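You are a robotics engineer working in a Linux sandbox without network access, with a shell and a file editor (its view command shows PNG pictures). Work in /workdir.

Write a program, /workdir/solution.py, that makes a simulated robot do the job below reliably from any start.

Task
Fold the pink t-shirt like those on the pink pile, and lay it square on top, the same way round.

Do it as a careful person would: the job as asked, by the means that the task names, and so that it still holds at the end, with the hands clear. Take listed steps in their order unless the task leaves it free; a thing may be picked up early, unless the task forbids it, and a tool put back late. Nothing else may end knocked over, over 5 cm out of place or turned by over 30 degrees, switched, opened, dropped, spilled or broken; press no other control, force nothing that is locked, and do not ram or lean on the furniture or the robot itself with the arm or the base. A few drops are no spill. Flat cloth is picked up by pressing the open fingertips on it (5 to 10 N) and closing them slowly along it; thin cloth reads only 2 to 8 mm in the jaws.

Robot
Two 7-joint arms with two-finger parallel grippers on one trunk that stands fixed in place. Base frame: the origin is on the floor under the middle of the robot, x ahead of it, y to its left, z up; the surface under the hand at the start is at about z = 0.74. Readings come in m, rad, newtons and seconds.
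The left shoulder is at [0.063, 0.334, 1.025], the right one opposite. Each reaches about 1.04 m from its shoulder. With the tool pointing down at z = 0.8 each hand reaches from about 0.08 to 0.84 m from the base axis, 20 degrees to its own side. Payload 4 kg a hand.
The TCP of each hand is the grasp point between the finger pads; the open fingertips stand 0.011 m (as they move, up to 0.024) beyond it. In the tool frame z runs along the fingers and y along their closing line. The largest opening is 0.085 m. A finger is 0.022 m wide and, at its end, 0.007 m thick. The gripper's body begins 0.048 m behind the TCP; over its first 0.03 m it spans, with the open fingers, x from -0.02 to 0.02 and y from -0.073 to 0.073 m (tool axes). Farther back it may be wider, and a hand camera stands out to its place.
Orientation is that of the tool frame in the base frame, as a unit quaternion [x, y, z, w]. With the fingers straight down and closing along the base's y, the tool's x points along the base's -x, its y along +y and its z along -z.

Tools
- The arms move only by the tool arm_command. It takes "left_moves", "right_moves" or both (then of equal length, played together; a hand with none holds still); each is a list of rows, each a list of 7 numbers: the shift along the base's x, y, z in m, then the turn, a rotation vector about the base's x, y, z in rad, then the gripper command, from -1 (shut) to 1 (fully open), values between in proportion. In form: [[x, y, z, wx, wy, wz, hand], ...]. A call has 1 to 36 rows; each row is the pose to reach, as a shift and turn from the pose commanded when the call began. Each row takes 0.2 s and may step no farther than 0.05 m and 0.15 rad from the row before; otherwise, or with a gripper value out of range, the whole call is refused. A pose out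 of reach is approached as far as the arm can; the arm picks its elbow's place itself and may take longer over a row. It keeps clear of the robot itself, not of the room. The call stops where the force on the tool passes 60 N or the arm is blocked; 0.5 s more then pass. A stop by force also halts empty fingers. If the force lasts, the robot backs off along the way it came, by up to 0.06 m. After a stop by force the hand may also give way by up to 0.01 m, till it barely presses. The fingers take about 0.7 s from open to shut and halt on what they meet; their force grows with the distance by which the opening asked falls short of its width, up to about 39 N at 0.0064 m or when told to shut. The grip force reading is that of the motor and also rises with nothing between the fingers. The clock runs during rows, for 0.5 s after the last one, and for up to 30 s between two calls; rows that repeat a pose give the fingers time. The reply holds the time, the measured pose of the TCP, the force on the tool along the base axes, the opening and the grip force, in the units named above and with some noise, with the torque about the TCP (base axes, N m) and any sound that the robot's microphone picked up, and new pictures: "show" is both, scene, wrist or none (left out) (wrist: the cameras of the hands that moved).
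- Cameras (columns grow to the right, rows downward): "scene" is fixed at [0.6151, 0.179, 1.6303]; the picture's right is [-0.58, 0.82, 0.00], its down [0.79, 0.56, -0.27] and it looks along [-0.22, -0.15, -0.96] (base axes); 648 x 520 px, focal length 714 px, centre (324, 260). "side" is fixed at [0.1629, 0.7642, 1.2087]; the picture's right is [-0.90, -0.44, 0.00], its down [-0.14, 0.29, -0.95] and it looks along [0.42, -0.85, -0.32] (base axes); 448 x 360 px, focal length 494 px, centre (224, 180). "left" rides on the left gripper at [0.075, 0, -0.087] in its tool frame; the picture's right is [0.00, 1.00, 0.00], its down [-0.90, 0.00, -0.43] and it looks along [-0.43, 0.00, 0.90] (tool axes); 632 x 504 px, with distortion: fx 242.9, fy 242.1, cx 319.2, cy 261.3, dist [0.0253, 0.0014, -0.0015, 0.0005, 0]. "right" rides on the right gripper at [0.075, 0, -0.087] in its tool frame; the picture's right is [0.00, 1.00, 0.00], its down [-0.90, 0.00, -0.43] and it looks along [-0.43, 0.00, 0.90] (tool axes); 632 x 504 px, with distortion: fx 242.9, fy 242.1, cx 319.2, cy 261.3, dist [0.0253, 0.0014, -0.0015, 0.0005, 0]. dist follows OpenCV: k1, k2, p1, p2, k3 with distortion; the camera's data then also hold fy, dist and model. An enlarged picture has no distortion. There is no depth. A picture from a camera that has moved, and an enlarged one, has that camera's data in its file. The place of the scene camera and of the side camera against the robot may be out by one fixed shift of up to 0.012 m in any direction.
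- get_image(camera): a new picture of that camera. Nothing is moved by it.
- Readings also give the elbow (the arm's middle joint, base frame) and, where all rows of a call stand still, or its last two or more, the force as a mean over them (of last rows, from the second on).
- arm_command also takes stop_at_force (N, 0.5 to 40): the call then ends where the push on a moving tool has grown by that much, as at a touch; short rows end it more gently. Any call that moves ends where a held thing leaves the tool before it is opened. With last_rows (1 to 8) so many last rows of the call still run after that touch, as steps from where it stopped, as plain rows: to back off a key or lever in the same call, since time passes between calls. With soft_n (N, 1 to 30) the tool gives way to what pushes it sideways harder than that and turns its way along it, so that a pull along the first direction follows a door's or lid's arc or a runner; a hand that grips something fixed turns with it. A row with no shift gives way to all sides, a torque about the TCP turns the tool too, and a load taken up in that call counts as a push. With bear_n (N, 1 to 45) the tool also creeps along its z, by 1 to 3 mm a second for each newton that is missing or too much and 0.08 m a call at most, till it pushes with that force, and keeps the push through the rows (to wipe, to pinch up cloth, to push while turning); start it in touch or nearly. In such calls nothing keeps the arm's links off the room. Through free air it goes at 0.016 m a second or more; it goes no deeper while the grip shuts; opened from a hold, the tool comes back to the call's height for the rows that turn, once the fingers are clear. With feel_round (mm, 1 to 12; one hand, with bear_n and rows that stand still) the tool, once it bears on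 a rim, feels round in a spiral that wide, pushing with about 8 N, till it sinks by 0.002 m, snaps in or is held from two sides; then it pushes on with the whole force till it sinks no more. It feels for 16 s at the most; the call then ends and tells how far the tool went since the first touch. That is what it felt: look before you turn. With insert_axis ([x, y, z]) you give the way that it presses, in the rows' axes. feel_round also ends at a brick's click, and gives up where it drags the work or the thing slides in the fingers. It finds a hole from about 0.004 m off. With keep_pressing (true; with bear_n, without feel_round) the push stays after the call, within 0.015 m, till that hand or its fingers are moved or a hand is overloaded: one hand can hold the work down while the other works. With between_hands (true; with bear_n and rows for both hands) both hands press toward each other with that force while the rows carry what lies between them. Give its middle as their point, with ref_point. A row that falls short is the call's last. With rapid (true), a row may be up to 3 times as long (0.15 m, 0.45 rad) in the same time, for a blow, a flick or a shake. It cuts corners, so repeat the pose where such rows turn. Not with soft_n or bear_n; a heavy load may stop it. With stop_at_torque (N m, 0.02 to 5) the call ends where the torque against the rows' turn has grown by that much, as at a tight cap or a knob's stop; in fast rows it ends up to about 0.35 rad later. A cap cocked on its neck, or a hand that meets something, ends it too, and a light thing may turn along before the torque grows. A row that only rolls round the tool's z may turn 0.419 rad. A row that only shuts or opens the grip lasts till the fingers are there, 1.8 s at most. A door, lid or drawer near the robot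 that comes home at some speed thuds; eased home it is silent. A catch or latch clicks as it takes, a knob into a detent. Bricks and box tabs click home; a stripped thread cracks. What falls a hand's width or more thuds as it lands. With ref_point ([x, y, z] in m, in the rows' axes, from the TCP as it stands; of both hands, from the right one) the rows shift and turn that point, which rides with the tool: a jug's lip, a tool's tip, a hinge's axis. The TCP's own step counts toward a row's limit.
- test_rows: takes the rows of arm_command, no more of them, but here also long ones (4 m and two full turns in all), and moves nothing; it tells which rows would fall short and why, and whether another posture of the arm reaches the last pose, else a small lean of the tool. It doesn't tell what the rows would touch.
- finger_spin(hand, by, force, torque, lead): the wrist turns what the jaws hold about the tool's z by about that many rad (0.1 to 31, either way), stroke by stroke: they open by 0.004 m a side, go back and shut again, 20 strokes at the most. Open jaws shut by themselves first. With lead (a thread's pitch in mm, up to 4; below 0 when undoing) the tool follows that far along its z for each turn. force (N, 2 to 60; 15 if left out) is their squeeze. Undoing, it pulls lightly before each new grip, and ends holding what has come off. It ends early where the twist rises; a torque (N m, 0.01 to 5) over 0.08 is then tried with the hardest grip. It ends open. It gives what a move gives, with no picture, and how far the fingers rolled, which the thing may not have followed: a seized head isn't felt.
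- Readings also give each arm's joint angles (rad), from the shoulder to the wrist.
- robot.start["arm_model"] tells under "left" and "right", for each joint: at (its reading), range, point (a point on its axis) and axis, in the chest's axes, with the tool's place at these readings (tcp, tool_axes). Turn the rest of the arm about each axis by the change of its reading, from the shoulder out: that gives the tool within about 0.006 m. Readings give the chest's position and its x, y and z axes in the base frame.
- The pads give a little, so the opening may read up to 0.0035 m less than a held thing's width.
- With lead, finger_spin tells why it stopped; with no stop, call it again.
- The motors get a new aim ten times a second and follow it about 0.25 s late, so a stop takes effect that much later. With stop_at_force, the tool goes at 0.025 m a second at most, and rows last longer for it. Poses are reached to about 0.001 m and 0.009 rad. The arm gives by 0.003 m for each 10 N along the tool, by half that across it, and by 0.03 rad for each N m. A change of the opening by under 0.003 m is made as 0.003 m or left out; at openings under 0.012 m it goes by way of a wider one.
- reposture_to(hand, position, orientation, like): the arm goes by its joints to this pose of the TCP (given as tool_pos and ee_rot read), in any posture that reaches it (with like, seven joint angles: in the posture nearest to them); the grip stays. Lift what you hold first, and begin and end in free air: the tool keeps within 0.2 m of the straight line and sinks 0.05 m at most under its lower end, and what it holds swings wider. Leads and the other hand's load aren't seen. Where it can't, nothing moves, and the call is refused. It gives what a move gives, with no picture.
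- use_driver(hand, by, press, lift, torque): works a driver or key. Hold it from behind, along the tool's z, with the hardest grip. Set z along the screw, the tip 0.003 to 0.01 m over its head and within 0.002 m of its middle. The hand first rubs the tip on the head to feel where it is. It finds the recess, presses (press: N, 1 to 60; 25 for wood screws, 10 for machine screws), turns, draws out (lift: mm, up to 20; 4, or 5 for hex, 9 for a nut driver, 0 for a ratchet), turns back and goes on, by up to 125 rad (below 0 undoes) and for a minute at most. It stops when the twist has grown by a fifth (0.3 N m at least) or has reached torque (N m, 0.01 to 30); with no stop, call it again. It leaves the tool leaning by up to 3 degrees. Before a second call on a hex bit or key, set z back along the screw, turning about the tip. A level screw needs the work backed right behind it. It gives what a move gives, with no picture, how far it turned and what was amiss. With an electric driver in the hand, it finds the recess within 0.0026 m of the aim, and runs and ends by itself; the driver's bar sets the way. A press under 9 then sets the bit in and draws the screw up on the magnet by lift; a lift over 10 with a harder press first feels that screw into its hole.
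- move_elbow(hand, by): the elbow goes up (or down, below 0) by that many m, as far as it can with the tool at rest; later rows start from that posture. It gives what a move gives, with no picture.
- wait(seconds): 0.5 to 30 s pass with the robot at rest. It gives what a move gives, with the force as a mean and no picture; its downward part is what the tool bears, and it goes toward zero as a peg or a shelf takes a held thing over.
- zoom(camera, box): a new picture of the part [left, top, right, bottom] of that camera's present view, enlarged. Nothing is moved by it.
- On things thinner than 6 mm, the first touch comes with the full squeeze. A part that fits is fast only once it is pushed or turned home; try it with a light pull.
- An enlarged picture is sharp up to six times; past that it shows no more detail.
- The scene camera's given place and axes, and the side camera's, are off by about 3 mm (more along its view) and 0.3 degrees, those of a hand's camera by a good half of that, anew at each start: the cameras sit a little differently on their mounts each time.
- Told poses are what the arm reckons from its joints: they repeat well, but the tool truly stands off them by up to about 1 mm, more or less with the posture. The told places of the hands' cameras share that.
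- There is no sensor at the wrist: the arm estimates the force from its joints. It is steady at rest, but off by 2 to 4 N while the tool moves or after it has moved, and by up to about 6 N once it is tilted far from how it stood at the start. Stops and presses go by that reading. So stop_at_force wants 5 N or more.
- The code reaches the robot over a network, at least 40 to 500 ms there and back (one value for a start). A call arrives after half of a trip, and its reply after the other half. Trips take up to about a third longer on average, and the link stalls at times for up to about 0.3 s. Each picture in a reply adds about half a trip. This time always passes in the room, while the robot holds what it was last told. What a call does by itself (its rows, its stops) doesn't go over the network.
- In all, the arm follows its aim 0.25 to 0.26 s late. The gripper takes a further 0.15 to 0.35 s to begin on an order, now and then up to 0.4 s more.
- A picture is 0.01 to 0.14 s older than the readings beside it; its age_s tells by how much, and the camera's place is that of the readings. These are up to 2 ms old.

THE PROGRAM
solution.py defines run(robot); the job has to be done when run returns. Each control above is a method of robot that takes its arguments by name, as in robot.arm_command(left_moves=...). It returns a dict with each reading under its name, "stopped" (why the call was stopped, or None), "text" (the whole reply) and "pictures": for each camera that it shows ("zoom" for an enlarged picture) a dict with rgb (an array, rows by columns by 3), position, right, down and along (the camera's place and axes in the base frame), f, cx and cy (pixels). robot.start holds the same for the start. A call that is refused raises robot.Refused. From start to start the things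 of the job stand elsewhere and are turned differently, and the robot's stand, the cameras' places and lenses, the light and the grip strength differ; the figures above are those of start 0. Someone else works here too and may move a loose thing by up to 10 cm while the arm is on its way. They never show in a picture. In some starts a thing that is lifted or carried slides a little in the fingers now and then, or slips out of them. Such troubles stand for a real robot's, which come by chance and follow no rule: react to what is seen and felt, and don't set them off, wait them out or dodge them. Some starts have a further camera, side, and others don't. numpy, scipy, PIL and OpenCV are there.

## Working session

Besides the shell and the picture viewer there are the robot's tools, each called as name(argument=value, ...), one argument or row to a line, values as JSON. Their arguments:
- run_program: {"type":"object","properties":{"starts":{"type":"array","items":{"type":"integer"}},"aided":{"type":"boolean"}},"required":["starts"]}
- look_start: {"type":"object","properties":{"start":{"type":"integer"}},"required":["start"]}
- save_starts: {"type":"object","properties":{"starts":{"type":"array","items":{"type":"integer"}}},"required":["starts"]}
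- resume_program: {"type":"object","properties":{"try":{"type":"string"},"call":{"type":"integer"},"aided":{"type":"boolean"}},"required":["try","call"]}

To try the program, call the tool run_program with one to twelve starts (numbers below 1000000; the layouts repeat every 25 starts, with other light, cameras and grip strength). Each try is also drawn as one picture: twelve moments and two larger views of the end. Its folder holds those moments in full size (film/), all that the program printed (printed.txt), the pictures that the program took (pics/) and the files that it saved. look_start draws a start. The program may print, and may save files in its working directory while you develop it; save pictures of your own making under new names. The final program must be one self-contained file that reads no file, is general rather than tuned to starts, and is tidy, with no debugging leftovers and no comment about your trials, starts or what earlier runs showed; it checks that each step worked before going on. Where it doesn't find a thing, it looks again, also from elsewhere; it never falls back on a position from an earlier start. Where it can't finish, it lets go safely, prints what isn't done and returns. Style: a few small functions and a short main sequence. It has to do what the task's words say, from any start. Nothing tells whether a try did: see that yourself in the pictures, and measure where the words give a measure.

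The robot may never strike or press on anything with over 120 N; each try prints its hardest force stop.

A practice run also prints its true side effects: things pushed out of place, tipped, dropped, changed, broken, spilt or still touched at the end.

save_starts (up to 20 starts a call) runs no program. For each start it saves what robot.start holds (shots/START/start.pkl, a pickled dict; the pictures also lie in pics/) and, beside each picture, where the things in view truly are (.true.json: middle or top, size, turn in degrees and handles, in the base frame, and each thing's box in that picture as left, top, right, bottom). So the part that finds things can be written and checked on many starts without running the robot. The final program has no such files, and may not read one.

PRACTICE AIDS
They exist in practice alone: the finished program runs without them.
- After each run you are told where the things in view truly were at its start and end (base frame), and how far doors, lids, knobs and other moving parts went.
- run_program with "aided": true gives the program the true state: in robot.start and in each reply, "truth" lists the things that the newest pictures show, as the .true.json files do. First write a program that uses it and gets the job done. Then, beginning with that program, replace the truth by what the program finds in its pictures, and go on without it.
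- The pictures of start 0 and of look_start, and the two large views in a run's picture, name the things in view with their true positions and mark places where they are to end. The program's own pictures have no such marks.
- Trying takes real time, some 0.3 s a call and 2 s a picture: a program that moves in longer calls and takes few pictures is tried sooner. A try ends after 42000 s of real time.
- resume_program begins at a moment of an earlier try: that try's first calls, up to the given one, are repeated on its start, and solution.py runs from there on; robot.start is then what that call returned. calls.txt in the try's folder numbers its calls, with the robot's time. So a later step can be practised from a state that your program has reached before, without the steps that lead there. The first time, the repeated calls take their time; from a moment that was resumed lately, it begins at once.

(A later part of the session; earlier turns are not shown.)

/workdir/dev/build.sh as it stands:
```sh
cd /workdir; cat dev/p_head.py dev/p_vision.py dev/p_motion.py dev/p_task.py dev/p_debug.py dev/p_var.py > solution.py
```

```bash
cd /workdir && cat dev/p_motion.py
```

```text
# ---------------------------------------------------------------- moving
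# A pose is x, y, z of the shut fingertips, the heading of the hand's camera, the lean of the fingers toward
# x and y, and the opening.

TIP = 0.0245
ELBOW = 13
ELBOW_UP = [-0.68, 0.4, 0.0, 1.25, 0.0, 1.5, 0.0]


def leaning(by):
    """The rotation that swings fingers from straight down toward a level direction, by its length."""
    return Rotation.from_rotvec(np.asarray(by) @ [[0, -1, 0], [1, 0, 0]])


def rotation(pose):
    return leaning(pose[..., 4:6]) * Rotation.from_rotvec(pose[..., 3:4] * UP) * Rotation.from_quat([1, 0, 0, 0])


def poses_of(tip, turns, near_yaw, opening):
    """The poses that have these rotations, with their headings as near as can be to a given one."""
    z = np.atleast_2d(turns.apply(UP))
    lean = (heading(angle(z.T)) * np.arccos(np.clip(-z[:, 2], -1, 1))).T
    yaw = near_yaw + wrap(angle((leaning(-lean) * turns).apply([1, 0, 0]).T) - near_yaw)
    return np.c_[np.tile(tip, (len(z), 1)), yaw, lean, np.full(len(z), opening)]


def tcp(pose):
    return pose[:3] - TIP * rotation(pose).apply(UP)


def shifted(pose, by=(0, 0, 0), opening=None):
    return np.array([*(pose[:3] + by), *pose[3:6], pose[6] if opening is None else opening])


def azimuth(hand, point):
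    return angle(np.asarray(point[:2]) - SHOULDER[hand][:2])


def distance(hand, point):
    return np.linalg.norm(np.asarray(point)[..., :2] - SHOULDER[hand][:2], axis=-1)


def arm_shape(hand, poses):
    """For each pose, the reach that is left (below zero if out of reach) and balls that enclose the arm, elbow up."""
    poses = np.atleast_2d(poses)
    x, y, z = np.moveaxis(rotation(poses).as_matrix(), 2, 0)
    tip, shoulder = poses[:, :3], SHOULDER[hand]
    wrist = tip - (TIP + WRIST_TO_TCP) * z
    span = np.linalg.norm(wrist - shoulder, axis=1)
    rise = np.arcsin((wrist - shoulder)[:, 2] / span) + np.arccos(
        np.clip((UPPER_ARM ** 2 + span ** 2 - FOREARM ** 2) / (2 * UPPER_ARM * span), -1, 1))
    elbow = shoulder + UPPER_ARM * np.c_[(heading(angle((wrist - shoulder).T)) * np.cos(rise)).T, np.sin(rise)]
    bend = np.arccos(np.clip(np.sum((wrist - elbow) * z, axis=1) / FOREARM, -1, 1))
    balls = [(tip - 0.03 * z, 0.02 + poses[:, 6] / 2), (tip - 0.11 * z + 0.075 * x, 0.035),
             (tip - 0.2 * z + 0.05 * x, 0.045)]
    balls += [(tip - 0.09 * z + side * y, 0.035) for side in (-0.035, 0.035)]
    balls += [(tip - back * z, 0.05) for back in (0.15, 0.21, 0.27)]
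    balls += [(p, 0.052) for p in (*np.linspace(wrist, elbow, 6), *np.linspace(elbow, shoulder, 6)[1:4])]
    balls += [(np.broadcast_to(shoulder, tip.shape), 0.09)]
    return (np.min([0.72 - span, span - 0.25, (1.95 - bend) * 0.3, (1.42 - rise) * 0.2], axis=0),
            np.stack([np.c_[middle, np.broadcast_to(radius, len(poses))] for middle, radius in balls], axis=1))


def gaps_between(left, right):
    """The clearance of each shape of one arm from each shape of the other."""
    left, right = left[:, None, :, None], right[None, :, None, :]
    return np.min(np.linalg.norm(left[..., :3] - right[..., :3], axis=-1) - left[..., 3] - right[..., 3], axis=(2, 3))


def cheapest(options):
    """Of the (cost, pose) options of each hand, the best that are in reach and keep the arms apart, and their cost."""
    short = {}
    for hand, listed in options.items():
        costs, poses = map(np.array, zip(*listed))
        slack, balls = arm_shape(hand, poses)
        costs = costs + 200 * np.maximum(0, 0.008 - slack)
        best = np.argsort(costs)[:80]
        short[hand] = costs[best], poses[best], balls[best]
    if len(short) == 1:
        return {hand: short[hand][1][0]}, short[hand][0][0]
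    left, right = short['left'], short['right']
    total = left[0][:, None] + right[0] + 60 * np.maximum(0, 0.035 - gaps_between(left[2], right[2]))
    i, j = np.unravel_index(np.argmin(total), total.shape)
    return {'left': left[1][i], 'right': right[1][j]}, total[i, j]


def choose(options):
    return cheapest(options)[0]


def pinch_options(hand, point, closing, z=TABLE, opening=PINCH, then=0.0, askew=1.0):
    """Poses with both fingertips on the surface, leaving the wrist room for a turn; askew or leaning ones cost."""
    options = []
    for turn in np.arange(-1.5, 1.51, 0.15):
        for flip in (0, np.pi, -np.pi):
            roll = wrap(closing + np.pi / 2 + turn - azimuth(hand, point), np.pi) + flip
            yaw, most = azimuth(hand, point) + roll, max(abs(roll), abs(roll + then))
            for lean in np.arange(-0.4, 0.95, 0.1) if most < 2.45 else ():
                back = 0.011 * np.cos(lean) * np.clip(lean / 0.3, -1, 1)
                pose = [*(point + back * heading(yaw)), z + 0.011 * abs(np.sin(lean)), yaw, *(lean * heading(yaw))]
                options.append((askew * abs(turn) + 0.6 * abs(lean) + 0.1 * most, np.array([*pose, opening])))
    return options


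def hold_options(hand, point, yaw, lean=(0, 0), opening=0.0):
    """Poses with the fingertips at a point; departing from the lean that is asked for costs."""
    out = heading(azimuth(hand, point))
    yaw = azimuth(hand, point) + np.clip(yaw - azimuth(hand, point), -2.5, 2.5)
    return [(np.hypot(more, aside), np.array([*point, yaw, *(lean + more * out - aside * np.array([0, SIDE[hand]])),
                                              opening]))
            for more in np.arange(-0.6, 1.7, 0.1) for aside in (-0.6, -0.3, 0, 0.2, 0.4)]


def untwisted(grips, points, turn, along, pitch, toe):
    """Poses that carry two grips on an edge to these points, and their cost.

    For reach, both hands rather pitch farther about the edge than twist the cloth in its plane.
    """
    twists, plans = np.arange(-1.2, 1.21, 0.1), []
    for more in np.arange(-pitch, 1.25 - pitch, 0.1):
        options = {}
        for hand, grip in grips.items():
            sideways = leaning((twists[:, None] + toe * SIDE[hand]) * (along[1], -along[0]))
            turns = leaning((pitch + more) * along) * sideways * Rotation.from_rotvec(turn * UP) * rotation(grip)
            poses = poses_of(points[hand], turns, grip[3] + turn, 0)
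            overwound = np.maximum(0, np.abs(poses[:, 3] - azimuth(hand, points[hand])) - 2.5)
            options[hand] = list(zip(2 * np.abs(twists) + 3 * overwound, poses))
        poses, cost = cheapest(options)
        plans.append((poses, cost + 0.4 * abs(more)))
    return min(plans, key=lambda plan: plan[1])


def view_pose(hand, target, height=0.4, yaw=None):
    """A pose from which the hand's camera has the target in the middle of what the fingers leave free."""
    out = heading(azimuth(hand, target))
    yaw = angle(out) if yaw is None else yaw
    return choose({hand: [(abs(lean), np.array([*(target[:2] - out * height * np.tan(lean)), TABLE + height, yaw,
                                                *(lean * out), OPEN])) for lean in np.arange(-0.4, 1, 0.05)]})[hand]


def rest_pose(hand):
    return np.array([0.42, 0.62 * SIDE[hand], 1.08, 0.6 * SIDE[hand], 0, 0, OPEN])


class Arms:
    """Both arms, moved through poses in the base frame."""

    def __init__(self, robot):
        self.robot, self.reply = robot, robot.start
        self.pose = {hand: self.measured(hand, self.reply[hand + '_grip_width']) for hand in HANDS}

    def measured(self, hand, opening):
        turn = Rotation.from_quat(self.reply[hand + '_ee_rot'])
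        tip = self.reply[hand + '_tool_pos'] + TIP * turn.apply(UP)
        wrist_roll = sum(self.reply[hand + '_joint angles'][4::2])
        return poses_of(tip, turn, azimuth(hand, tip) - SIDE[hand] * wrist_roll, opening)[0]

    def holds(self, hand):
        return self.pose[hand][6] == 0 and 0.0008 < self.reply[hand + '_grip_width'] < 0.02

    def play(self, rows, **options):
        """One call through a pose per row; tells whether it ran to its end."""
        moves = {}
        for hand, poses in rows.items():
            start, back = tcp(self.pose[hand]), rotation(self.pose[hand]).inv()
            moves[hand + '_moves'] = [np.r_[tcp(p) - start, (rotation(p) * back).as_rotvec(),
                                            np.clip(2 * p[6] / OPEN - 1, -1, 1)].tolist() for p in poses]
        self.reply = self.robot.arm_command(**moves, **options)
        for hand, poses in rows.items():
            reached = self.measured(hand, poses[-1][6])
            astray = np.linalg.norm((reached - poses[-1])[:6] * (1, 1, 1, 0.08, 0.08, 0.08)) > 0.006
            self.pose[hand] = reached if astray or self.reply['stopped'] or 'bear_n' in options else poses[-1]
        return not self.reply['stopped']

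    def move(self, *ways, speed=0.22, pause=0, **options):
        """Through way points, each a pose for one hand or both, at about that speed."""
        rapid = speed > 0.23
        last = {hand: self.pose[hand] for way in ways for hand in way}
        rows = {hand: [] for hand in last}
        for way in ways:
            goal = {**last, **way}
            count = max(max(np.linalg.norm((goal[h] - last[h])[:3]) / (0.2 * speed),
                            (abs(goal[h][3] - last[h][3]) + np.linalg.norm((goal[h] - last[h])[4:6]))
                            / (0.25 if rapid else 0.14), 1) for h in last)
            for hand in last:
                rows[hand] += list(np.linspace(last[hand], goal[hand], int(np.ceil(count)) + 1)[1:])
            last = goal
        for hand in last:
            rows[hand] += [last[hand]] * pause
        if rapid:
            options['rapid'] = True
        for first in range(0, len(rows[hand]), 36):
            part = {hand: poses[first:first + 36] for hand, poses in rows.items()}
            if not self.play(part, **options):
                return False
            if any(self.pose[hand] is not poses[-1] for hand, poses in part.items()):
                break
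        return True

    def carry(self, *ways, **options):
        """Move with cloth in the fingers, past a way point that falls short, and check that the cloth stays."""
        holding = [hand for hand in HANDS if self.pose[hand][6] == 0]
        while ways:
            if not self.move(*ways, **options) or not all(map(self.holds, holding)):
                raise Setback('the t-shirt slipped or caught on the way')
            ways = ways[1 + np.argmin([sum(np.linalg.norm((self.pose[h] - way[h])[:3]) for h in way) for way in ways]):]

    def clearance(self, ways):
        """The least gap between the arms on their way through way points."""
        last, gaps = self.pose, []
        for way in ways:
            goal = {**last, **way}
            gaps += list(np.diag(gaps_between(*(arm_shape(h, np.linspace(last[h], goal[h], 10))[1] for h in HANDS))))
            last = goal
        return min(gaps)

    def straighten(self, hand):
        """Take an arm whose joints have run to their ends back to its rest, elbow up."""
        self.move({hand: shifted(self.pose[hand], max(0, TABLE + 0.25 - self.pose[hand][2]) * UP)})
        try:
            self.reply = self.robot.reposture_to(
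                hand=hand, position=tcp(rest_pose(hand)).tolist(), orientation=rotation(rest_pose(hand)).as_quat().tolist(),
                like=ELBOW_UP)
        except self.robot.Refused:
            return
        self.pose[hand] = self.measured(hand, self.pose[hand][6])

    def lift_elbows(self, hands):
        """Bring back elbows that have swung far aside."""
        for hand in hands:
            off = arm_shape(hand, self.pose[hand])[1][0, ELBOW, :3] - self.reply[hand + '_elbow']
            if np.linalg.norm(off) > 0.13 and off[2] > 0.02:
                self.reply = self.robot.move_elbow(hand=hand, by=off[2] + 0.02)

    def short_of(self, poses, by):
        return [hand for hand, pose in poses.items() if np.linalg.norm((self.pose[hand] - pose)[:3]) > by]

    def go(self, poses):
        """Take empty hands to poses in free air, one after the other if they would meet."""
        for hand in poses:
            if abs(self.reply[hand + '_joint angles'][4]) > 1.9:
                self.straighten(hand)
        for attempt in range(3):
            orders = [[poses]] + [[{h: poses[h]} for h in hands if h in poses] for hands in (HANDS, HANDS[::-1])]
            self.move(*max(orders, key=lambda ways: min(0.02, self.clearance(ways))), speed=0.5)
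            self.lift_elbows(poses)
            astray = self.short_of(poses, 0.02)
            if not astray:
                return
            for hand in astray if attempt == 1 else ():
                self.straighten(hand)
        raise Setback('a hand did not get where it was sent')

    def pinch(self, poses, inward=(0, 0), sweep=False):
        """Press the open fingertips on the cloth and close them inward along it, farther in where they get nothing."""
        self.go({hand: shifted(pose, 0.08 * UP) for hand, pose in poses.items()})
        for _ in range(3):
            if not self.move(*({hand: shifted(pose, height * UP) for hand, pose in poses.items()}
                               for height in (0.03, 0.006))):
                raise Setback('a hand met something on its way down')
            rows = {}
            for hand in poses:
                pose, closing = self.pose[hand], heading(self.pose[hand][3] + np.pi / 2)
                shift = np.array([*(closing * (closing @ inward) * pose[6] / 2), 0])
                rows[hand] = [pose] * 2 + [shifted(pose, part * shift, 0) for part in ((0.1, 0.5, 1, 1) if sweep else (0,))]
            self.play(rows, bear_n=7)
            poses = {hand: pose for hand, pose in poses.items() if not self.holds(hand)}
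            if not poses:
                return
            self.move({hand: shifted(pose, 0.03 * UP) for hand, pose in poses.items()})
            poses = {hand: shifted(pose, (*(0.012 * np.array(inward)), 0)) for hand, pose in poses.items()}
        raise Setback('the fingers closed on nothing')

    def release(self, hands=HANDS):
        """Open the fingers and draw them out along their length."""
        opened = {hand: shifted(self.pose[hand], opening=0.035) for hand in hands}
        self.move(opened)
        self.move(choose({hand: hold_options(hand, pose[:3] + 0.04 * (UP - rotation(pose).apply(UP)), pose[3], pose[4:6], pose[6])
                          for hand, pose in opened.items()}))

    def pictures(self, poses):
        self.go(poses)
        return [self.robot.get_image(camera=hand)['pictures'][hand] for hand in poses]
```

```bash
cd /workdir && sed -n 1,300p dev/p_task.py
```

```text
# ---------------------------------------------------------------- the job

OUTLINE, SHOULDERS, HEM = both_halves(PATTERN), both_halves(PATTERN[:8]), PATTERN[9] * [(1, 1), (-1, 1)]
LENGTH = -PATTERN[-1, 1]
TRAIL, PULL = 1.7, 0.12


def views_of(target, height=0.36):
    """A view pose for each hand, on its own side of the target and with its camera toward the other."""
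    for apart in np.arange(0.18, 0.5, 0.04):
        poses = {hand: view_pose(hand, target + (0, SIDE[hand] * apart), height, -SIDE[hand] * np.pi / 2)
                 for hand in HANDS}
        if gaps_between(*(arm_shape(hand, pose)[1] for hand, pose in poses.items()))[0, 0] > 0.06:
            break
    return poses


def nearer_hand(point):
    return min(HANDS, key=lambda hand: distance(hand, point))


def share(one, other):
    """Which hands take two points with the least stretch."""
    return min((HANDS, HANDS[::-1]), key=lambda hands: distance(hands[0], one) ** 4 + distance(hands[1], other) ** 4)


def strain(hand, point, easy=0.68):
    far = distance(hand, point)
    return 10 * (np.maximum(0, far - easy) ** 2 + np.maximum(0, 0.36 - far) ** 2)


def direction(frame, way):
    return unit(placed(frame, way) - frame[:2])


def turned(vector, by):
    return np.linalg.norm(vector) * heading(angle(vector) + by)


def folded_outline(sides):
    """The t-shirt's outline with these of its sides folded in."""
    halves = {side: PATTERN for side in (-1, 1)}
    for side in sides:
        shoulder, hem = V['shoulder'][side] + 0.003, V['hem'][side] + 0.003
        halves[side] = np.vstack([PATTERN[:4], (shoulder, np.interp(shoulder, *PATTERN[:7].T)), (hem, -LENGTH), PATTERN[-1]])
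    return np.vstack([halves[-1][::-1] * (-1, 1), halves[1]])


class Job:
    def __init__(self, robot):
        self.arms = Arms(robot)
        self.pile = self.home = self.table = self.view = self.shirt = self.next_end = None
        self.on_pile = False

    # Looking

    def look_down(self, hand, target, height):
        """One hand's picture of a target, with the other hand out of the way."""
        return self.arms.pictures({hand: view_pose(hand, target, height), OTHER[hand]: rest_pose(OTHER[hand])})[0]

    def survey(self, shift):
        """Find the table, the pile and the t-shirt."""
        pictures = []
        for x, y, height in ((0.5, 0.3, 0.48), (0.78, 0.35, 0.45)):
            pictures += self.arms.pictures({h: view_pose(h, np.array([x, y * SIDE[h] + shift]), height) for h in HANDS})
        if self.pile is None:
            self.table = find_table(pictures)
            rough = find_folded(View(pictures, TABLE + 0.03))
            close, patch = self.look_down(nearer_hand(rough), rough[:2], 0.3), polygon(placed(rough, rectangle(FOLDED)))
            aside = max(pictures, key=lambda p: from_above(p, TABLE)[1][patch].min()
                        * min(0.25, np.linalg.norm((p['position'] - close['position'])[:2])))
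            top = height_of_print([close, aside], rough)
            self.pile = np.array([*find_folded(View([close], top)), top])
            log('pile', self.pile, 'table', cells_of(self.table).min(axis=0), cells_of(self.table).max(axis=0))
        self.make_out(pictures)
        self.piece_together([self.look_down('left', cells_of(self.shirt).mean(axis=0), 0.4)])

    def find_pile(self):
        """Look at the pile anew, if need be from elsewhere."""
        for shift, height in (((0, 0), 0.3), ((0.05, -0.05), 0.4), ((-0.05, 0.05), 0.4)):
            view = View([self.look_down(nearer_hand(self.pile), self.pile[:2] + shift, height)], self.pile[3])
            view.cloth &= polygon(placed(self.pile, rectangle(FOLDED + 0.24)))
            with contextlib.suppress(Setback):
                self.pile[:3] = find_folded(view)
                log('pile', self.pile)
                return
        raise Setback('the pile is not in sight')

    def make_out(self, pictures, z=TABLE + 0.005):
        """Tell the t-shirt from the pile, which is looked for again if the pictures show table in its place."""
        top = View(pictures, self.pile[3])
        if area(polygon(placed(self.pile, rectangle(FOLDED - 0.03))) & top.seen & ~top.cloth) > 0.002:
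            with contextlib.suppress(Setback):
                self.find_pile()
        self.view = View(pictures, z, self.pile)
        self.shirt = largest(self.view.cloth & (depth_in(self.table) > -0.08))
        if area(self.shirt) < 0.003:
            raise Setback('the t-shirt is not in sight')

    def piece_together(self, pictures, z=TABLE + 0.005):
        """Make out the t-shirt, with more pictures from elsewhere while part of it is out of sight."""
        for _ in range(3):
            self.make_out(pictures, z)
            cut = (self.shirt & ndimage.binary_dilation(~self.view.seen, iterations=2)
                   & ~polygon(placed(self.pile, rectangle(FOLDED + 0.16))))
            if not cut.any():
                return
            pictures = pictures + self.arms.pictures(views_of(cells_of(largest(cut)).mean(axis=0)))

    def look(self, target, height=0.36, z=TABLE + 0.005):
        self.piece_together(self.arms.pictures(views_of(target, height)), z)

    def room(self):
        """For each cell, the distance to the table's edge or to the pile."""
        return depth_in(self.table & ~polygon(placed(self.pile, rectangle(FOLDED + 0.04))))

    def middle_of_work(self):
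        """The free place on the table that is most convenient for both hands."""
        spots = np.array([(x, y) for x in np.arange(0.5, 0.7, 0.02) for y in np.arange(-0.4, 0.45, 0.02)])
        cramped = np.maximum(0, 0.25 - lookup(self.room(), spots)) + np.maximum(0, -lookup(depth_in(self.table), spots + (0, 0.4)))
        return spots[np.argmin(10 * cramped + np.linalg.norm(spots - (0.55, 0.05), axis=1))]

    # Spreading

    def hold(self, points, turn=0.0, lean=(0, 0)):
        """Poses that hold the cloth at these points, the hands turned by an angle from how they stand."""
        return choose({hand: hold_options(hand, point, self.arms.pose[hand][3] + turn, lean)
                       for hand, point in points.items()})

    def hang_and_lay(self, ends, way, turn, hanging, drag):
        """Lift the cloth till it hangs, turn it, and draw it down along a heading till the hands are at their ends."""
        now, final = np.mean([self.arms.pose[hand][:3] for hand in HANDS], axis=0), np.mean(list(ends.values()), axis=0)
        begin, top = final - heading(way) * (hanging + drag), TABLE + hanging + 0.03

        def at(middle, z, part=1.0):
            return self.hold({hand: np.array([*(middle + turned(end - final, turn * (part - 1))), z])
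                              for hand, end in ends.items()}, turn * part)

        rising = [at(now[:2] + (begin - now[:2]) * part ** 2, now[2] + (top + 0.03 - now[2]) * min(1, 1.4 * part), part)
                  for part in (0.3, 0.65, 1)]
        laying = [at(begin + (final - begin) * part, TABLE + (top - TABLE) * height + 0.012)
                  for part, height in ((0.25, 0.76), (0.6, 0.36), (0.9, 0.04), (1, 0))]
        self.arms.carry(*rising, speed=0.35, pause=1)
        self.arms.carry(*laying)
        self.arms.release()

    def trail(self, middle, turn):
        """Hang the t-shirt from the left hand, trail it over the table, and take its lowest point with the right."""
        arms, way, begin = self.arms, heading(TRAIL), middle + (0.05, -0.15)
        arms.carry({'left': shifted(arms.pose['left'], 0.1 * UP)},
                   self.hold({'left': np.array([*begin, TABLE + 0.55])}, turn), speed=0.4)
        end = np.array([*(begin + 0.58 * way), TABLE + 0.13])
        arms.carry({**self.hold({'left': end}), 'right': view_pose('right', begin + 0.15 * way, 0.4)})
        strip = largest(View([arms.robot.get_image(camera='right')['pictures']['right']], pile=self.pile).cloth)
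        if area(strip) < 0.003:
            raise Setback('the end of the hanging t-shirt is not in sight')
        tip, out = end_toward(strip, begin - 10 * way)
        log('far end', tip, out)
        poses = choose({'left': [(0, arms.pose['left'])], 'right': pinch_options('right', tip - 0.02 * heading(out), out)})
        arms.pinch({'right': poses['right']}, -heading(out))

    def lay_across(self, middle):
        """Draw the cloth out between both hands, short of taut, and lay it down toward the robot."""
        arms = self.arms
        line = (arms.pose['left'] - arms.pose['right'])[:3]
        gap = min(np.linalg.norm(line), 0.47)
        points = {h: np.array([middle[0] + 0.1, middle[1] + SIDE[h] * gap / 2, TABLE + 0.3]) for h in HANDS}
        arms.carry({h: shifted(arms.pose[h], 0.06 * UP) for h in HANDS},
                   self.hold(points, wrap(np.pi / 2 - angle(line))), speed=0.35)
        if gap < 0.46:
            taut = not arms.move({h: shifted(arms.pose[h], (0, SIDE[h] * (0.47 - gap) / 2, 0)) for h in HANDS},
                                 speed=0.05, stop_at_force=6)
            gap = np.linalg.norm((arms.pose['left'] - arms.pose['right'])[:3]) - 0.03 * taut
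        log('gap', gap)
        near, room = max(0.38, cells_of(self.table)[:, 0].min() + 0.06), self.room()
        track = np.array([(near + x, side * gap / 2) for x in (0, 0.1, 0.2, 0.3) for side in (-1, 1)])
        y = min(middle[1] + np.arange(-0.2, 0.3, 0.01),
                key=lambda y: 10 * max(0, 0.04 - lookup(room, track + (0, y)).min()) + abs(y - middle[1]))
        self.hang_and_lay({h: np.array([near, y + SIDE[h] * gap / 2]) for h in HANDS}, np.pi, 0, 0.3, 0.08)
        self.next_end = np.array([near - 0.06, y - gap / 2 - 0.06])

    def end_of_shirt(self, spot):
        """Where to take the t-shirt's end that points to a spot, or else its likeliest sleeve, and that end's heading."""
        free = self.shirt & (self.room() > 0.02)
        free = free if area(free) > 0.002 else self.shirt
        tip, way = sleeve_like(free) if spot is None else end_toward(free, spot)
        return tip - 0.016 * heading(way), way

    def shake_out(self, spot):
        """Lay the t-shirt down by one of its ends and the end farthest from that, which is always a corner."""
        arms, middle = self.arms, self.middle_of_work()
        tip, way = self.end_of_shirt(spot)
        if distance('left', tip) > 0.88:
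            log('fetch', tip, way)
            self.fetch(tip, way)
            self.look(middle)
            tip, way = self.end_of_shirt(self.next_end)
        turn = np.clip(wrap(TRAIL + 1.05 - way), -1, 1)
        log('middle', middle, 'tip', tip, way, turn)
        arms.go({'right': rest_pose('right')})
        arms.pinch(choose({'left': pinch_options('left', tip, way + np.pi / 2, then=turn)}), -heading(way))
        self.trail(middle, turn)
        self.lay_across(middle)
        self.look(middle)

    def plan_flat(self, points, spots, hanging):
        """The frame in which to lay the t-shirt, so that it has room and all is in reach, and the hands for its spots."""
        room, best = self.room(), (np.inf,)
        edge = np.vstack([spaced(OUTLINE, 0.04)[0], (0, -LENGTH / 2)])
        pairs = np.array([[(0.25 * side, -0.16), (0.16 * side, -0.455)] for side in (-1, 1)]
                         + [[(-0.085, -0.03), (0.085, -0.03)], [(-0.15, -0.46), (0.15, -0.46)]])
        middles = np.array([(x, y) for x in np.arange(0.42, 0.73, 0.01) for y in np.arange(-0.4, 0.45, 0.02)])
        for way in np.radians(np.arange(-30, 31, 10)):
            frame = np.array([*(heading(way) * LENGTH / 2), way])
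            ends, common = placed(frame, spots + (0, PULL)), 0
            for weight, margin, laid in ((30, 0.035, edge), (10, 0.005, edge + (0, PULL))):
                common += weight * np.maximum(0, margin - lookup(room, middles[:, None] + placed(frame, laid)).min(axis=1))
            for one, other in placed(frame, pairs):
                common += np.min([strain(a, middles + one) + strain(b, middles + other) for a, b in (HANDS, HANDS[::-1])], 0)
            for left in (0, 1):
                cost = common.copy()
                for line in (ends[left] - ends[1 - left], points[left] - points[1 - left]):
                    cost += 2 * max(0, abs(wrap(angle(line) - np.pi / 2)) - 1.2)
                for hand, k in zip(HANDS, (left, 1 - left)):
                    begins = middles + ends[k] - heading(way) * (hanging + 0.05)
                    cost += strain(hand, points[k]) + strain(hand, middles + ends[k]) + strain(hand, begins, 0.8)
                    cost += 5 * np.maximum(0, 0.36 - begins[:, 0]) + 20 * np.maximum(0, distance(hand, begins) - 0.97)
                if cost.min() < best[0]:
                    best = cost.min(), frame + (*middles[np.argmin(cost)], 0), HANDS[::-1] if left else HANDS
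        log('plan', *best)
        return best[1:]

    def hang_by_shoulders(self, frame):
        """Hang the t-shirt by its shoulders and lay it on its front, a little beyond the frame that is returned."""
        grip = PATTERN[5] - (0.005, -0.003)
        outward = [direction(frame, (side * 0.5, 0.87)) for side in (-1, 1)]
        points = np.array([edge_near(self.shirt, placed(frame, grip * (side, 1)), out) - 0.008 * out
                           for side, out in zip((-1, 1), outward)])
        spots = (grip - (0.016, 0.005)) * np.array([(-1, 1), (1, 1)])
        hanging = LENGTH + spots[0, 1] - 0.02
        flat, hands = self.plan_flat(points, spots, hanging)
        ends, points = dict(zip(hands, placed(flat, spots + (0, PULL)))), dict(zip(hands, points))
        turn = np.subtract(*(wrap(angle(at['left'] - at['right']) - np.pi / 2) for at in (ends, points)))
        log('shoulder hang', spots[0], 'turn', turn)
        self.arms.pinch(choose({h: pinch_options(h, points[h], angle(out), then=turn) for h, out in zip(hands, outward)}),
                        -heading(frame[2]))
        self.hang_and_lay(ends, flat[2], turn, hanging, 0.05)
        self.look(placed(flat, (0, PULL - LENGTH / 2)))
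        return flat

    def pull_hem(self, flat):
        """Drag the t-shirt by its hem into its frame, which unrolls what is tucked under at the collar."""
        along, outward = heading(flat[2]), [direction(flat, (side, -1)) for side in (1, -1)]
        points = np.array([farthest(self.shirt, corner, out, 0.14) - 0.024 * out
                           for corner, out in zip(placed(flat, HEM + (0, PULL)), outward)])
        log('hem', within(flat, points))
        if np.linalg.norm(points[0] - points[1]) < 0.24:
            return
        pull = max(0.04, (points.mean(axis=0) - placed(flat, (0, 0.017 - LENGTH))) @ along - 0.008)
        points = dict(zip(share(*points), points))
        self.arms.pinch(choose({h: pinch_options(h, point, flat[2]) for h, point in points.items()}), along)
        self.arms.carry(*(self.hold({h: np.array([*(point - by * along), TABLE + z]) for h, point in points.items()})
                          for by, z in ((0.02, 0.02), (pull - 0.015, 0.02), (pull, 0.012))), speed=0.12)
        self.arms.release()
        self.look(placed(flat, (0, -LENGTH / 2)))

    def spread(self):
        """Hang and lay the t-shirt, each time by the best ends that show, till it lies flat on its front.

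        Shaken out from its left sleeve, it comes to lie on its front with the shoulders showing.
        """
        for count in range(12):
            frame, error = fit_outline(self.shirt, SHOULDERS)
            whole, front = fit_outline(self.shirt, OUTLINE, 0.02, frame)[0], shows_front(self.view, frame)
            cover = area(self.shirt) / area(polygon(placed(whole, OUTLINE)))
            log('state', frame, error, area(self.shirt), matches(self.shirt, whole, HEM), front)
            if error > 0.0075 or cover < 0.45:
                self.shake_out(self.next_end)
            elif front or count == 0:
                self.shake_out(placed(frame, (0.4 if front else -0.4, -0.17)))
            elif cover < 0.95 or matches(self.shirt, whole, HEM) < 0.6 or abs(whole[2]) > 0.8:
                self.next_end = None
                self.pull_hem(self.hang_by_shoulders(frame))
            else:
                return whole
        raise Setback('the t-shirt would not lie flat')

    # Folding

    def fold(self, points, creases, way, arc, land, pitch):
        """Take two points of an edge over their creases, which are square to the fold's direction."""
        def path(grips, behind):
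            ways, cost = [], 0
            for part, height in ((0.15, 0.6), (0.5, 1), (0.8, 0.7), (1, 0)):
                options = {}
                for hand, crease in zip(hands, creases):
                    grip = grips[hand]
                    free = (crease - grip[:2]) @ way - behind
                    spot = [*(grip[:2] + (behind + 2 * free) * part * way), TABLE + land + height * max(0, min(arc, 0.8 * free) - land)]
```

```bash
cd /workdir && sed -n 300,570p dev/p_task.py; cat dev/p_debug.py dev/p_var.py; cat dev/sub.py dev/mk.sh; ls dev runs | head -150
```

```text
                    spot = [*(grip[:2] + (behind + 2 * free) * part * way), TABLE + land + height * max(0, min(arc, 0.8 * free) - land)]
                    options[hand] = hold_options(hand, spot, grip[3], grip[4:6] - way * (pitch + grip[4:6] @ way) * part)
                poses, more = cheapest(options)
                ways, cost = ways + [poses], cost + more / 4
            return ways, cost

        plans = []
        for hands in (HANDS, HANDS[::-1]):
            grips, cost = cheapest({hand: pinch_options(hand, point, angle(way), askew=3) for hand, point in zip(hands, points)})
            plans.append((cost + path(grips, PINCH / 2)[1], grips, hands))
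        _, grips, hands = min(plans, key=lambda plan: plan[0])
        self.arms.pinch(grips, way, sweep=True)
        ways = path(self.arms.pose, 0)[0]
        log('fold', *self.arms.pose.values(), *ways[-1].values())
        self.arms.carry(*ways, speed=0.15)
        self.arms.release()

    def fold_sides(self, frame):
        """Fold each side with its sleeve on to the back, a little farther at the hem; returns the t-shirt's frame."""
        for folded in ((1,), (1, -1)):
            side = folded[-1]
            out, along = direction(frame, (side, 0)), heading(frame[2])
            cuff = farthest(self.shirt, placed(frame, (side * 0.25, -0.16)), out, 0.13)
            sleeve = edge_near(self.shirt, cuff - 0.025 * along, out)
            hem = edge_near(self.shirt, placed(frame, (side * 0.125, -LENGTH)), -along)
            corner, flank = (edge_near(self.shirt, hem + 0.04 * out + up * along, out) for up in (0.025, 0.07))
            log('side', side, within(frame, [cuff, sleeve, hem, corner, flank]))
            creases = placed(frame, (side * V['shoulder'][side], 0)), flank - (HEM[0, 0] - V['hem'][side]) * out
            self.fold([sleeve - 0.005 * out, corner - 0.003 * out], creases, -out, 0.11, 0.018, 0.9)
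            self.look(placed(frame, (0, -LENGTH / 2)))
            frame, error = fit_outline(self.shirt, folded_outline(folded), 0.02, frame)
            log('frame', frame, error, *box_around(self.shirt, frame[2]))
            if error > 0.012:
                raise Setback('a side of the t-shirt did not fold in')
        return frame

    def fold_half(self, frame):
        """Fold the hem up to the collar; returns the direction in which the fold faces."""
        along = heading(frame[2])
        middle = np.mean([edge_near(self.shirt, placed(frame, (side * V['hem'][side], 0.04 - LENGTH)), direction(frame, (side, 0)))
                          for side in (-1, 1)], axis=0) - 0.04 * along
        points = [edge_near(self.shirt, middle + 0.062 * direction(frame, (side, 0)), -along) + 0.008 * along for side in (-1, 1)]
        self.fold(points, placed(frame, [(0, V['crease'] - LENGTH / 2)] * 2), along, 0.15, 0.028, 0.5)
        self.look(placed(frame, (0, -LENGTH / 4)), 0.33, TABLE + 0.015)
        return frame[2] + np.pi

    def packet(self, way):
        """The frame of the folded t-shirt, headed for its fold, and the spots in it to take it by there."""
        packet, size = box_around(self.shirt, way)
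        log('packet', packet, size, area(self.shirt) / size.prod())
        if np.abs(size - FOLDED - (0, 0.01)).max() > 0.04:
            raise Setback('the folded t-shirt is not of the size of those on the pile')
        out = heading(packet[2])
        return packet, within(packet, [edge_near(self.shirt, placed(packet, (across, size[1] / 2)), out) - 0.008 * out
                                       for across in (-V['apart'], V['apart'])])

    # Stacking

    def plan_stack(self, packet, spots):
        """The grips on the fold by which to hang the folded t-shirt, the turn it then needs, and their cost."""
        turn = wrap(self.pile[2] - packet[2])
        grips, cost = cheapest({h: pinch_options(h, p, packet[2], then=turn + azimuth(h, p) - azimuth(h, self.pile), askew=3)
                                for h, p in zip(HANDS, placed(packet, spots))})
        return grips, turn, cost

    def way_to_pile(self, grips, packet, turn, stages):
        """Poses, and their cost, that hang the folded t-shirt up (stage 0), carry it behind the pile (1) and lay it (2)."""
        spots = {hand: within(packet, grip[:2]) * (1, 0) for hand, grip in grips.items()}
        level, hanging = self.pile[3] + 0.03, FOLDED[1] - 0.01
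        over = np.mean([grip[:2] for grip in grips.values()], axis=0) - 0.08 * heading(packet[2])
        end, begin = (placed(self.pile, (0, V['end'] - FOLDED[1] / 2 + along)) for along in (0, hanging + 0.025))
        for stage, pitch in stages:
            frame = np.array([*(np.interp(stage, (-1, 0, 1, 2), track) for track in np.c_[over + 0.08 * heading(packet[2]), over, begin, end]),
                              packet[2] + turn * np.clip(stage, 0, 1)])
            z = np.interp(stage, (-1, 0, 0.25, 1, 1.25, 1.6, 1.9, 2),
                          (TABLE + 0.08, *(level + hanging * np.array([0.91, 1, 1, 0.74, 0.35, 0.06, 0]))))
            points = {hand: np.array([*placed(frame, spot), z]) for hand, spot in spots.items()}
            toe = V['toe'] * np.interp(stage, (-1, 0, 1.25, 1.9), (0.5, 1, 1, 0))
            yield untwisted(grips, points, frame[2] - packet[2], heading(frame[2]), pitch, toe)

    def swing_round(self, packet, spots):
        """Drag the folded t-shirt by its fold through the first part of the turn that it needs."""
        room, plans, hands = self.room(), [], HANDS[::-1]

        def frame_at(turn, nearer, part=1.0):
            pivot = placed(packet, (-0.1 * np.sign(turn), 0))
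            middle = pivot + turned(packet[:2] - pivot, turn * part) + nearer * min(1, 2 * part) * heading(packet[2])
            return np.array([*middle, packet[2] + turn * part])

        for turn in (-1.9, -1.6, -1.3, 1.3, 1.6, 1.9):
            grips, first = cheapest({h: pinch_options(h, p, packet[2], then=turn, askew=3) for h, p in zip(hands, placed(packet, spots))})
            for nearer in (0, 0.06, 0.12):
                end = frame_at(turn, nearer)
                cost = first + nearer + 30 * max(0, 0.03 - lookup(room, placed(end, rectangle(FOLDED))).min())
                cost += cheapest({h: hold_options(h, [*p, TABLE + 0.02], grips[h][3] + turn) for h, p in zip(hands, placed(end, spots))})[1]
                later, rest, more = self.plan_stack(end, spots)
                cost += more + sum(way[1] for way in self.way_to_pile(later, end, rest, ((0, 0), (1, 0), (2, 0.3))))
                plans.append((cost, turn, nearer, grips))
        _, turn, nearer, grips = min(plans, key=lambda plan: plan[0])
        log('swing', turn, nearer, np.round([plan[0] for plan in plans], 1))
        self.arms.pinch(grips, -heading(packet[2]), sweep=True)
        held = {hand: within(packet, self.arms.pose[hand][:2]) for hand in HANDS}
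        self.arms.carry(*(self.hold({h: np.array([*placed(frame_at(turn, nearer, part), held[h]), TABLE + z]) for h in HANDS}, turn * part)
                          for part, z in ((0.08, 0.025), (0.25, 0.03), (0.5, 0.03), (0.75, 0.03), (0.92, 0.025), (1, 0.015))), speed=0.15)
        self.arms.release()
        self.look(frame_at(turn, nearer)[:2], 0.33, TABLE + 0.015)
        return self.packet(packet[2] + turn)

    def push_pile(self, by):
        """Slide the pile sideways, to its left for a positive distance, with the spread fingers of the right hand."""
        arms, way = self.arms, direction(self.pile, (-np.sign(by), 0))

        def at(travel, z=TABLE + 0.006):
            point = self.pile[:2] + way * (travel - FOLDED[0] / 2 - 0.014)
            yaw = azimuth('right', point) + wrap(angle(-way) - azimuth('right', point))
            return choose({'right': [(abs(lean - 0.5 * (by < 0)), np.array([
                *(point - way * 0.013 * np.sin(lean)), z - 0.013 * np.cos(lean) + 0.011 * abs(np.sin(lean)), yaw,
                *(lean * way), OPEN])) for lean in np.arange(-0.6, 1, 0.05)]})

        log('push', by)
        arms.go({'left': rest_pose('left'), **at(-0.03, TABLE + 0.14)})
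        if not arms.move(at(-0.03)) or not arms.move(at(abs(by) / 2), at(abs(by)), at(abs(by) - 0.03), speed=0.1):
            raise Setback('the pile would not slide')
        arms.move(at(abs(by) - 0.04, TABLE + 0.14))
        self.pile[:2] += abs(by) * way

    def bring_pile(self):
        """Slide the pile into the left hand's reach, if it is not."""
        by = next((by for by in np.arange(0, 0.4, 0.01) if distance('left', placed(self.pile, (-0.08 - by, 0.15))) < 0.97), 0.3)
        if by > 0:
            self.find_pile()
            self.home = self.pile[:2].copy()
            self.push_pile(by)
            self.find_pile()

    def return_pile(self):
        """Slide the pile back to where it stood."""
        for _ in range(3):
            if self.home is None or abs(within(self.pile, self.home)[0]) < 0.015:
                break
            self.push_pile(-within(self.pile, self.home)[0])
            self.pile[:3] = box_around(self.top_of_pile()[0], self.pile[2])[0]
            log('returned', self.pile[:2] - self.home)
        self.home = None

    def stack(self, packet, spots):
        """Hang the folded t-shirt by its fold and lay it on the pile, hem down."""
        arms = self.arms
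        grips, turn, _ = self.plan_stack(packet, spots)
        arms.pinch(grips, -heading(packet[2]), sweep=True)
        grips = dict(arms.pose)
        log('stack', turn)
        log('grip', *[arms.reply[h + '_grip_width'] for h in HANDS], *[arms.pose[h][3:6] for h in HANDS])

        def carry(*stages, **options):
            ways, costs = zip(*self.way_to_pile(grips, packet, turn, stages))
            log('costs', np.round(costs, 2), 'last', *[ways[-1][h][3:6] for h in HANDS])
            arms.carry(*ways, **options)
            return not arms.short_of(ways[-1], 0.01)

        self.on_pile = True
        carry((-1, 0), *((stage, V['hang'] * stage) for stage in (0, 0.25, 0.5, 0.75, 1)), speed=0.2, pause=2)
        arms.lift_elbows(HANDS)
        snap(arms.robot)
        if not carry(*((stage, V['lay']) for stage in (1.25, 1.6, 1.9, 2)), speed=0.15):
            arms.lift_elbows(HANDS)
            carry((2, 0), speed=0.15)
        arms.release()

    def top_of_pile(self):
        """The cells of the pile with what lies on it, and those of the print."""
        view = View([self.look_down(nearer_hand(self.pile), self.pile[:2], 0.33)], self.pile[3] + 0.02)
        cloth = largest(view.cloth & polygon(placed(self.pile, rectangle(FOLDED + 0.2))))
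        if area(cloth) < 0.03:
            raise Setback('the pile is not in sight')
        return cloth, view.printed & cloth

    def tuck_in(self, spot):
        """Scoop up cloth that hangs over a side of the pile and push it in with the side of the fingers."""
        side, top = np.sign(spot[0]), self.pile[3] + 0.008
        yaw = self.pile[2] + (np.pi / 2 * side if V['pat'] else 0)
        half = 0.011 if V['pat'] else 0.007

        def at(across, z):
            point = placed(self.pile, (side * (across + half), min(spot[1], 0.09)))
            return choose({'right': hold_options('right', [*point, z], yaw, opening=V['pat'])})

        log('tuck', spot)
        outside = abs(spot[0]) + 0.02
        self.arms.go({'left': rest_pose('left'), **at(outside, top + 0.08)})
        self.arms.move(at(outside, top - 0.012), at(0.113, top - 0.012), at(0.11, top + 0.003), at(V['depth'], top + 0.003),
                       at(0.12, top + 0.005), at(0.13, top + 0.08), speed=0.08)

    def square_up(self):
        """The t-shirt has to lie within the pile's edges, print up and in the middle, with nothing sticking out."""
        for tucks_left in (3, 2, 1, 0):
            cloth, printed = self.top_of_pile()
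            if area(printed) < 0.002:
                raise Setback('the front of the t-shirt does not show on the pile')
            edge, middle = within(self.pile, contour(cloth)), within(self.pile, cells_of(printed).mean(axis=0))
            spot, beyond = bulge(edge)
            log('check', edge.min(axis=0), edge.max(axis=0), middle, area(cloth), area(printed), spot, beyond)
            if beyond < 0.008 or tucks_left < 2:
                break
            self.tuck_in(spot)

    # Recovering

    def put_down(self):
        """Trail whatever the hands hold on to the free part of the table, and take them clear."""
        arms = self.arms
        holding = [hand for hand in HANDS if arms.holds(hand)]
        for hand in HANDS:
            if hand not in holding:
                arms.release([hand])
                with contextlib.suppress(Setback):
                    arms.go({hand: rest_pose(hand)})
        if holding:
            now, middle = np.mean([arms.pose[hand][:2] for hand in holding], axis=0), self.middle_of_work()
            spots = (*now, TABLE + 0.4), (*(middle + (0.08, -0.1)), TABLE + 0.4), (*(middle + (-0.05, 0.15)), TABLE + 0.04)
            arms.move(*(self.hold({h: np.array(spot) + (*(arms.pose[h][:2] - now), 0) for h in holding}) for spot in spots))
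            self.on_pile, self.next_end = False, arms.pose[holding[0]][:2] + (-0.04, 0.08)
            arms.release(holding)

    def fetch(self, point, way, z=TABLE):
        """Take the t-shirt by any point to the free part of the table."""
        hand = nearer_hand(point)
        self.arms.go({OTHER[hand]: rest_pose(OTHER[hand])})
        self.arms.pinch(choose({hand: pinch_options(hand, point, way + np.pi / 2, z)}), -heading(way))
        self.put_down()

    def clear_pile(self):
        if self.on_pile:
            self.on_pile = False
            with contextlib.suppress(Setback):
                self.fetch(placed(self.pile, (-0.07, 0.07)), self.pile[2] + 0.8, self.pile[3] + 0.015)


def attempt(job, shift):
    job.clear_pile()
    job.survey(shift)
    way = job.fold_half(job.fold_sides(job.spread()))
    packet = job.packet(way)
    job.bring_pile()
    packet = job.swing_round(*packet)
    job.find_pile()
    job.stack(*packet)
    job.square_up()
    next_variant()


def run(robot):
    job, trouble = Job(robot), None
    for shift in (0, 0.1, -0.1, 0):
        try:
            attempt(job, shift)
            trouble = None
        except (Setback, robot.Refused) as setback:
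            trouble = setback
            print('Setback:', setback)
            log('setback', setback)
        for step in (job.put_down, job.return_pile, job.put_down):
            with contextlib.suppress(Setback, robot.Refused):
                step()
        if trouble is None:
            print('The t-shirt lies folded on the pile.')
            return
    print(f'Not done: the t-shirt does not lie neatly folded on the pile ({trouble}).')

import time as _time
_T0 = _time.time()
def log(*a):
    with open('log.txt', 'a') as f:
        print(*[np.round(x, 3).tolist() if isinstance(x, (np.ndarray, float, np.floating)) else x for x in a], file=f)
class _Spy:
    def __init__(s, r): s.r, s.start, s.Refused, s.n, s.said = r, r.start, r.Refused, 0, set()
    def __getattr__(s, name):
        def call(**kw):
            m = kw.get('left_moves') or kw.get('right_moves')
            R = getattr(s.r, name)(**kw); s.n += 1
            if name == 'reposture_to': log('REPOSTURE', R['text'][:600])
            if name == 'arm_command':
                rows = len(kw.get('left_moves') or kw.get('right_moves'))
                log(f"#{s.n} t={R['clock']:.1f} real={_time.time()-_T0:.0f} rows={rows}", *[k for k in kw if 'moves' not in k],
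                    *[f"| {h[0]}:{R[h+'_tool_pos']} F{R[h+'_force']} w{R[h+'_grip_width']} e{np.round(R[h+'_elbow'],2).tolist()} q {np.round(R[h+'_joint angles'],1).tolist()}" for h in HANDS if h + '_moves' in kw],
                    'STOP ' + R['stopped'][:130] if R['stopped'] else '', *['NOTE ' + l[:200] for l in R['text'].split('\n') if 'reach' in l or 'sound' in l or 'short' in l or 'slip' in l or 'slid' in l])
            else:
                log(f"#{s.n} {name} {kw}")
                for t in R.get('truth') or []:
                    if 't-shirt' in t.get('name', ''):
                        line = [t['own_corners'], t['neck'], t['lies_open'], t['top_z'], t['corners']] if 'own_corners' in t else [t.get('centre'), t.get('yaw')]
                        if str(line) not in s.said:
                            s.said.add(str(line)); log('   truth', *line)
            return R
        return call
def snap(robot):
    for camera in ('side', 'scene'):
        if camera in robot.start['pictures'] and hasattr(robot.r, 'zoom'): robot.get_image(camera=camera)
def next_variant():
    global V, _N
    _N += 1
    if _N < REPEAT:
        V = variant(_K, _N); log('variant', _K, V)
        raise Setback('forced redo')
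_run = run
def run(robot):
    global V, _K, _N
    _K, _N = IDS.get(tuple(robot.start['left_tool_pos'][:2]), 0), 0
    V = variant(_K, 0); log('variant', _K, V)
    _run(_Spy(robot))
IDS = {(0.5338, 0.0995): 3, (0.435, 0.1491): 108, (0.4836, 0.2478): 106, (0.5295, 0.2715): 23, (0.4306, 0.1614): 8, (0.4823, 0.2499): 5, (0.4729, 0.3679): 17, (0.5061, 0.1993): 26, (0.5335, -0.1028): 21, (0.4651, 0.28): 9, (0.4931, 0.2289): 2, (0.4671, 0.2776): 11, (0.4922, 0.3687): 25, (0.4987, 0.3811): 13, (0.4836, 0.2482): 6, (0.4521, 0.3018): 14, (0.4659, 0.4202): 19, (0.4603, 0.2898): 119, (0.4133, 0.202): 24, (0.5357, -0.0914): 104, (0.4608, 0.2876): 117, (0.4532, 0.0788): 118, (0.5401, 0.0607): 103, (0.4857, 0.3967): 120, (0.4319, 0.4541): 7, (0.4891, 0.3925): 0, (0.5037, 0.2056): 116, (0.4379, 0.1388): 22, (0.4941, 0.4456): 20, (0.4804, 0.2543): 10, (0.4988, 0.2161): 123, (0.376, 0.013): 18, (0.4237, 0.1788): 15, (0.4195, 0.3467): 12, (0.4679, 0.459): 107, (0.484, 0.2472): 16, (0.5155, 0.3577): 114, (0.3743, -0.0362): 4, (0.5042, 0.2035): 1}
REPEAT = 1
def variant(k, n):
    L = [103, 104, 106, 107, 108, 114, 116, 117, 118, 119, 120, 123]
    i = (L.index(k) if k in L else k) + 12 * n
    return dict(shoulder={1: 0.090, -1: 0.086}, hem={1: 0.083, -1: 0.077}, crease=0.014, apart=[0.07, 0.08][i % 2], end=0.024,
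                hang=0.5, lay=0.4, toe=[0.2, 0, -0.2][i % 3], pat=[0.035, 0.0][i // 2 % 2], depth=[0.092, 0.082][i // 6 % 2])
def sub(path, pairs):
    s=open(path).read()
    for a,b in pairs:
        assert s.count(a)==1,(s.count(a),a)
        s=s.replace(a,b)
    open(path,'w').write(s)
def between(path,a,b,new):
    s=open(path).read(); i=s.index(a); j=s.index(b,i); open(path,'w').write(s[:i]+new+s[j:])
cd /workdir; sh dev/build.sh; mkdir -p tmp/a tmp/b; rm -f tmp/a/log.txt tmp/b/log.txt
(cd tmp/a; python3 ../../dev/mock.py $1 > ../m1.txt 2>&1) & (cd tmp/b; python3 ../../dev/mock.py $2 > ../m2.txt 2>&1); wait; cat tmp/m1.txt tmp/m2.txt
dev:
base.py
build.sh
e1.py
e2.py
e3.py
e4.py
end.py
fing.py
flaps.py
geo.py
grips.py
half.py
hang.py
hangtruth.py
ids.txt
last.py
lays.py
look.py
mk.sh
mk2.sh
mkvar.py
mock.py
mock3.py
mont.py
old_motion_008.py
old_motion_010.py
old_motion_011.py
old_motion_014.py
old_motion_015.py
old_task_007.py
old_task_008.py
old_task_009.py
old_task_010.py
old_task_011.py
old_task_014.py
old_task_015.py
old_vision_010.py
old_vision_015.py
p_debug.py
p_head.py
p_motion.py
p_task.py
p_var.py
p_vision.py
pk.py
seq.py
solution_011.py
st.py
stages.py
states.py
sub.py
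t1.py
t10.py
t2.py
t3.py
t4.py
t5.py
t6.py
t7.py
t8.py
t9.py
trans.py
truth.py
v.py
valid.py
widths.py

runs:
003_start0
004_start0
004_start1
004_start2
005_start0
005_start1
005_start15
005_start16
005_start2
005_start22
005_start24
005_start25
005_start26
005_start6
005_start8
005_start9
006_start0
006_start1
006_start10
006_start15
006_start19
006_start2
006_start21
006_start24
006_start3
006_start4
006_start5
006_start8
007_start0
007_start1
007_start10
007_start15
007_start19
007_start2
007_start21
007_start24
007_start3
007_start4
007_start5
007_start8
008_start0
008_start1
008_start15
008_start16
008_start2
008_start21
008_start24
008_start3
008_start5
008_start6
008_start8
008_start9
009_start0
009_start1
009_start10
009_start12
009_start15
009_start16
009_start2
009_start21
009_start24
009_start4
009_start5
009_start6
010_start0
010_start1
010_start10
010_start12
010_start15
010_start16
010_start18
010_start2
010_start21
010_start4
010_start5
010_start6
011_start0
011_start1
011_start10
011_start12
011_start15
```

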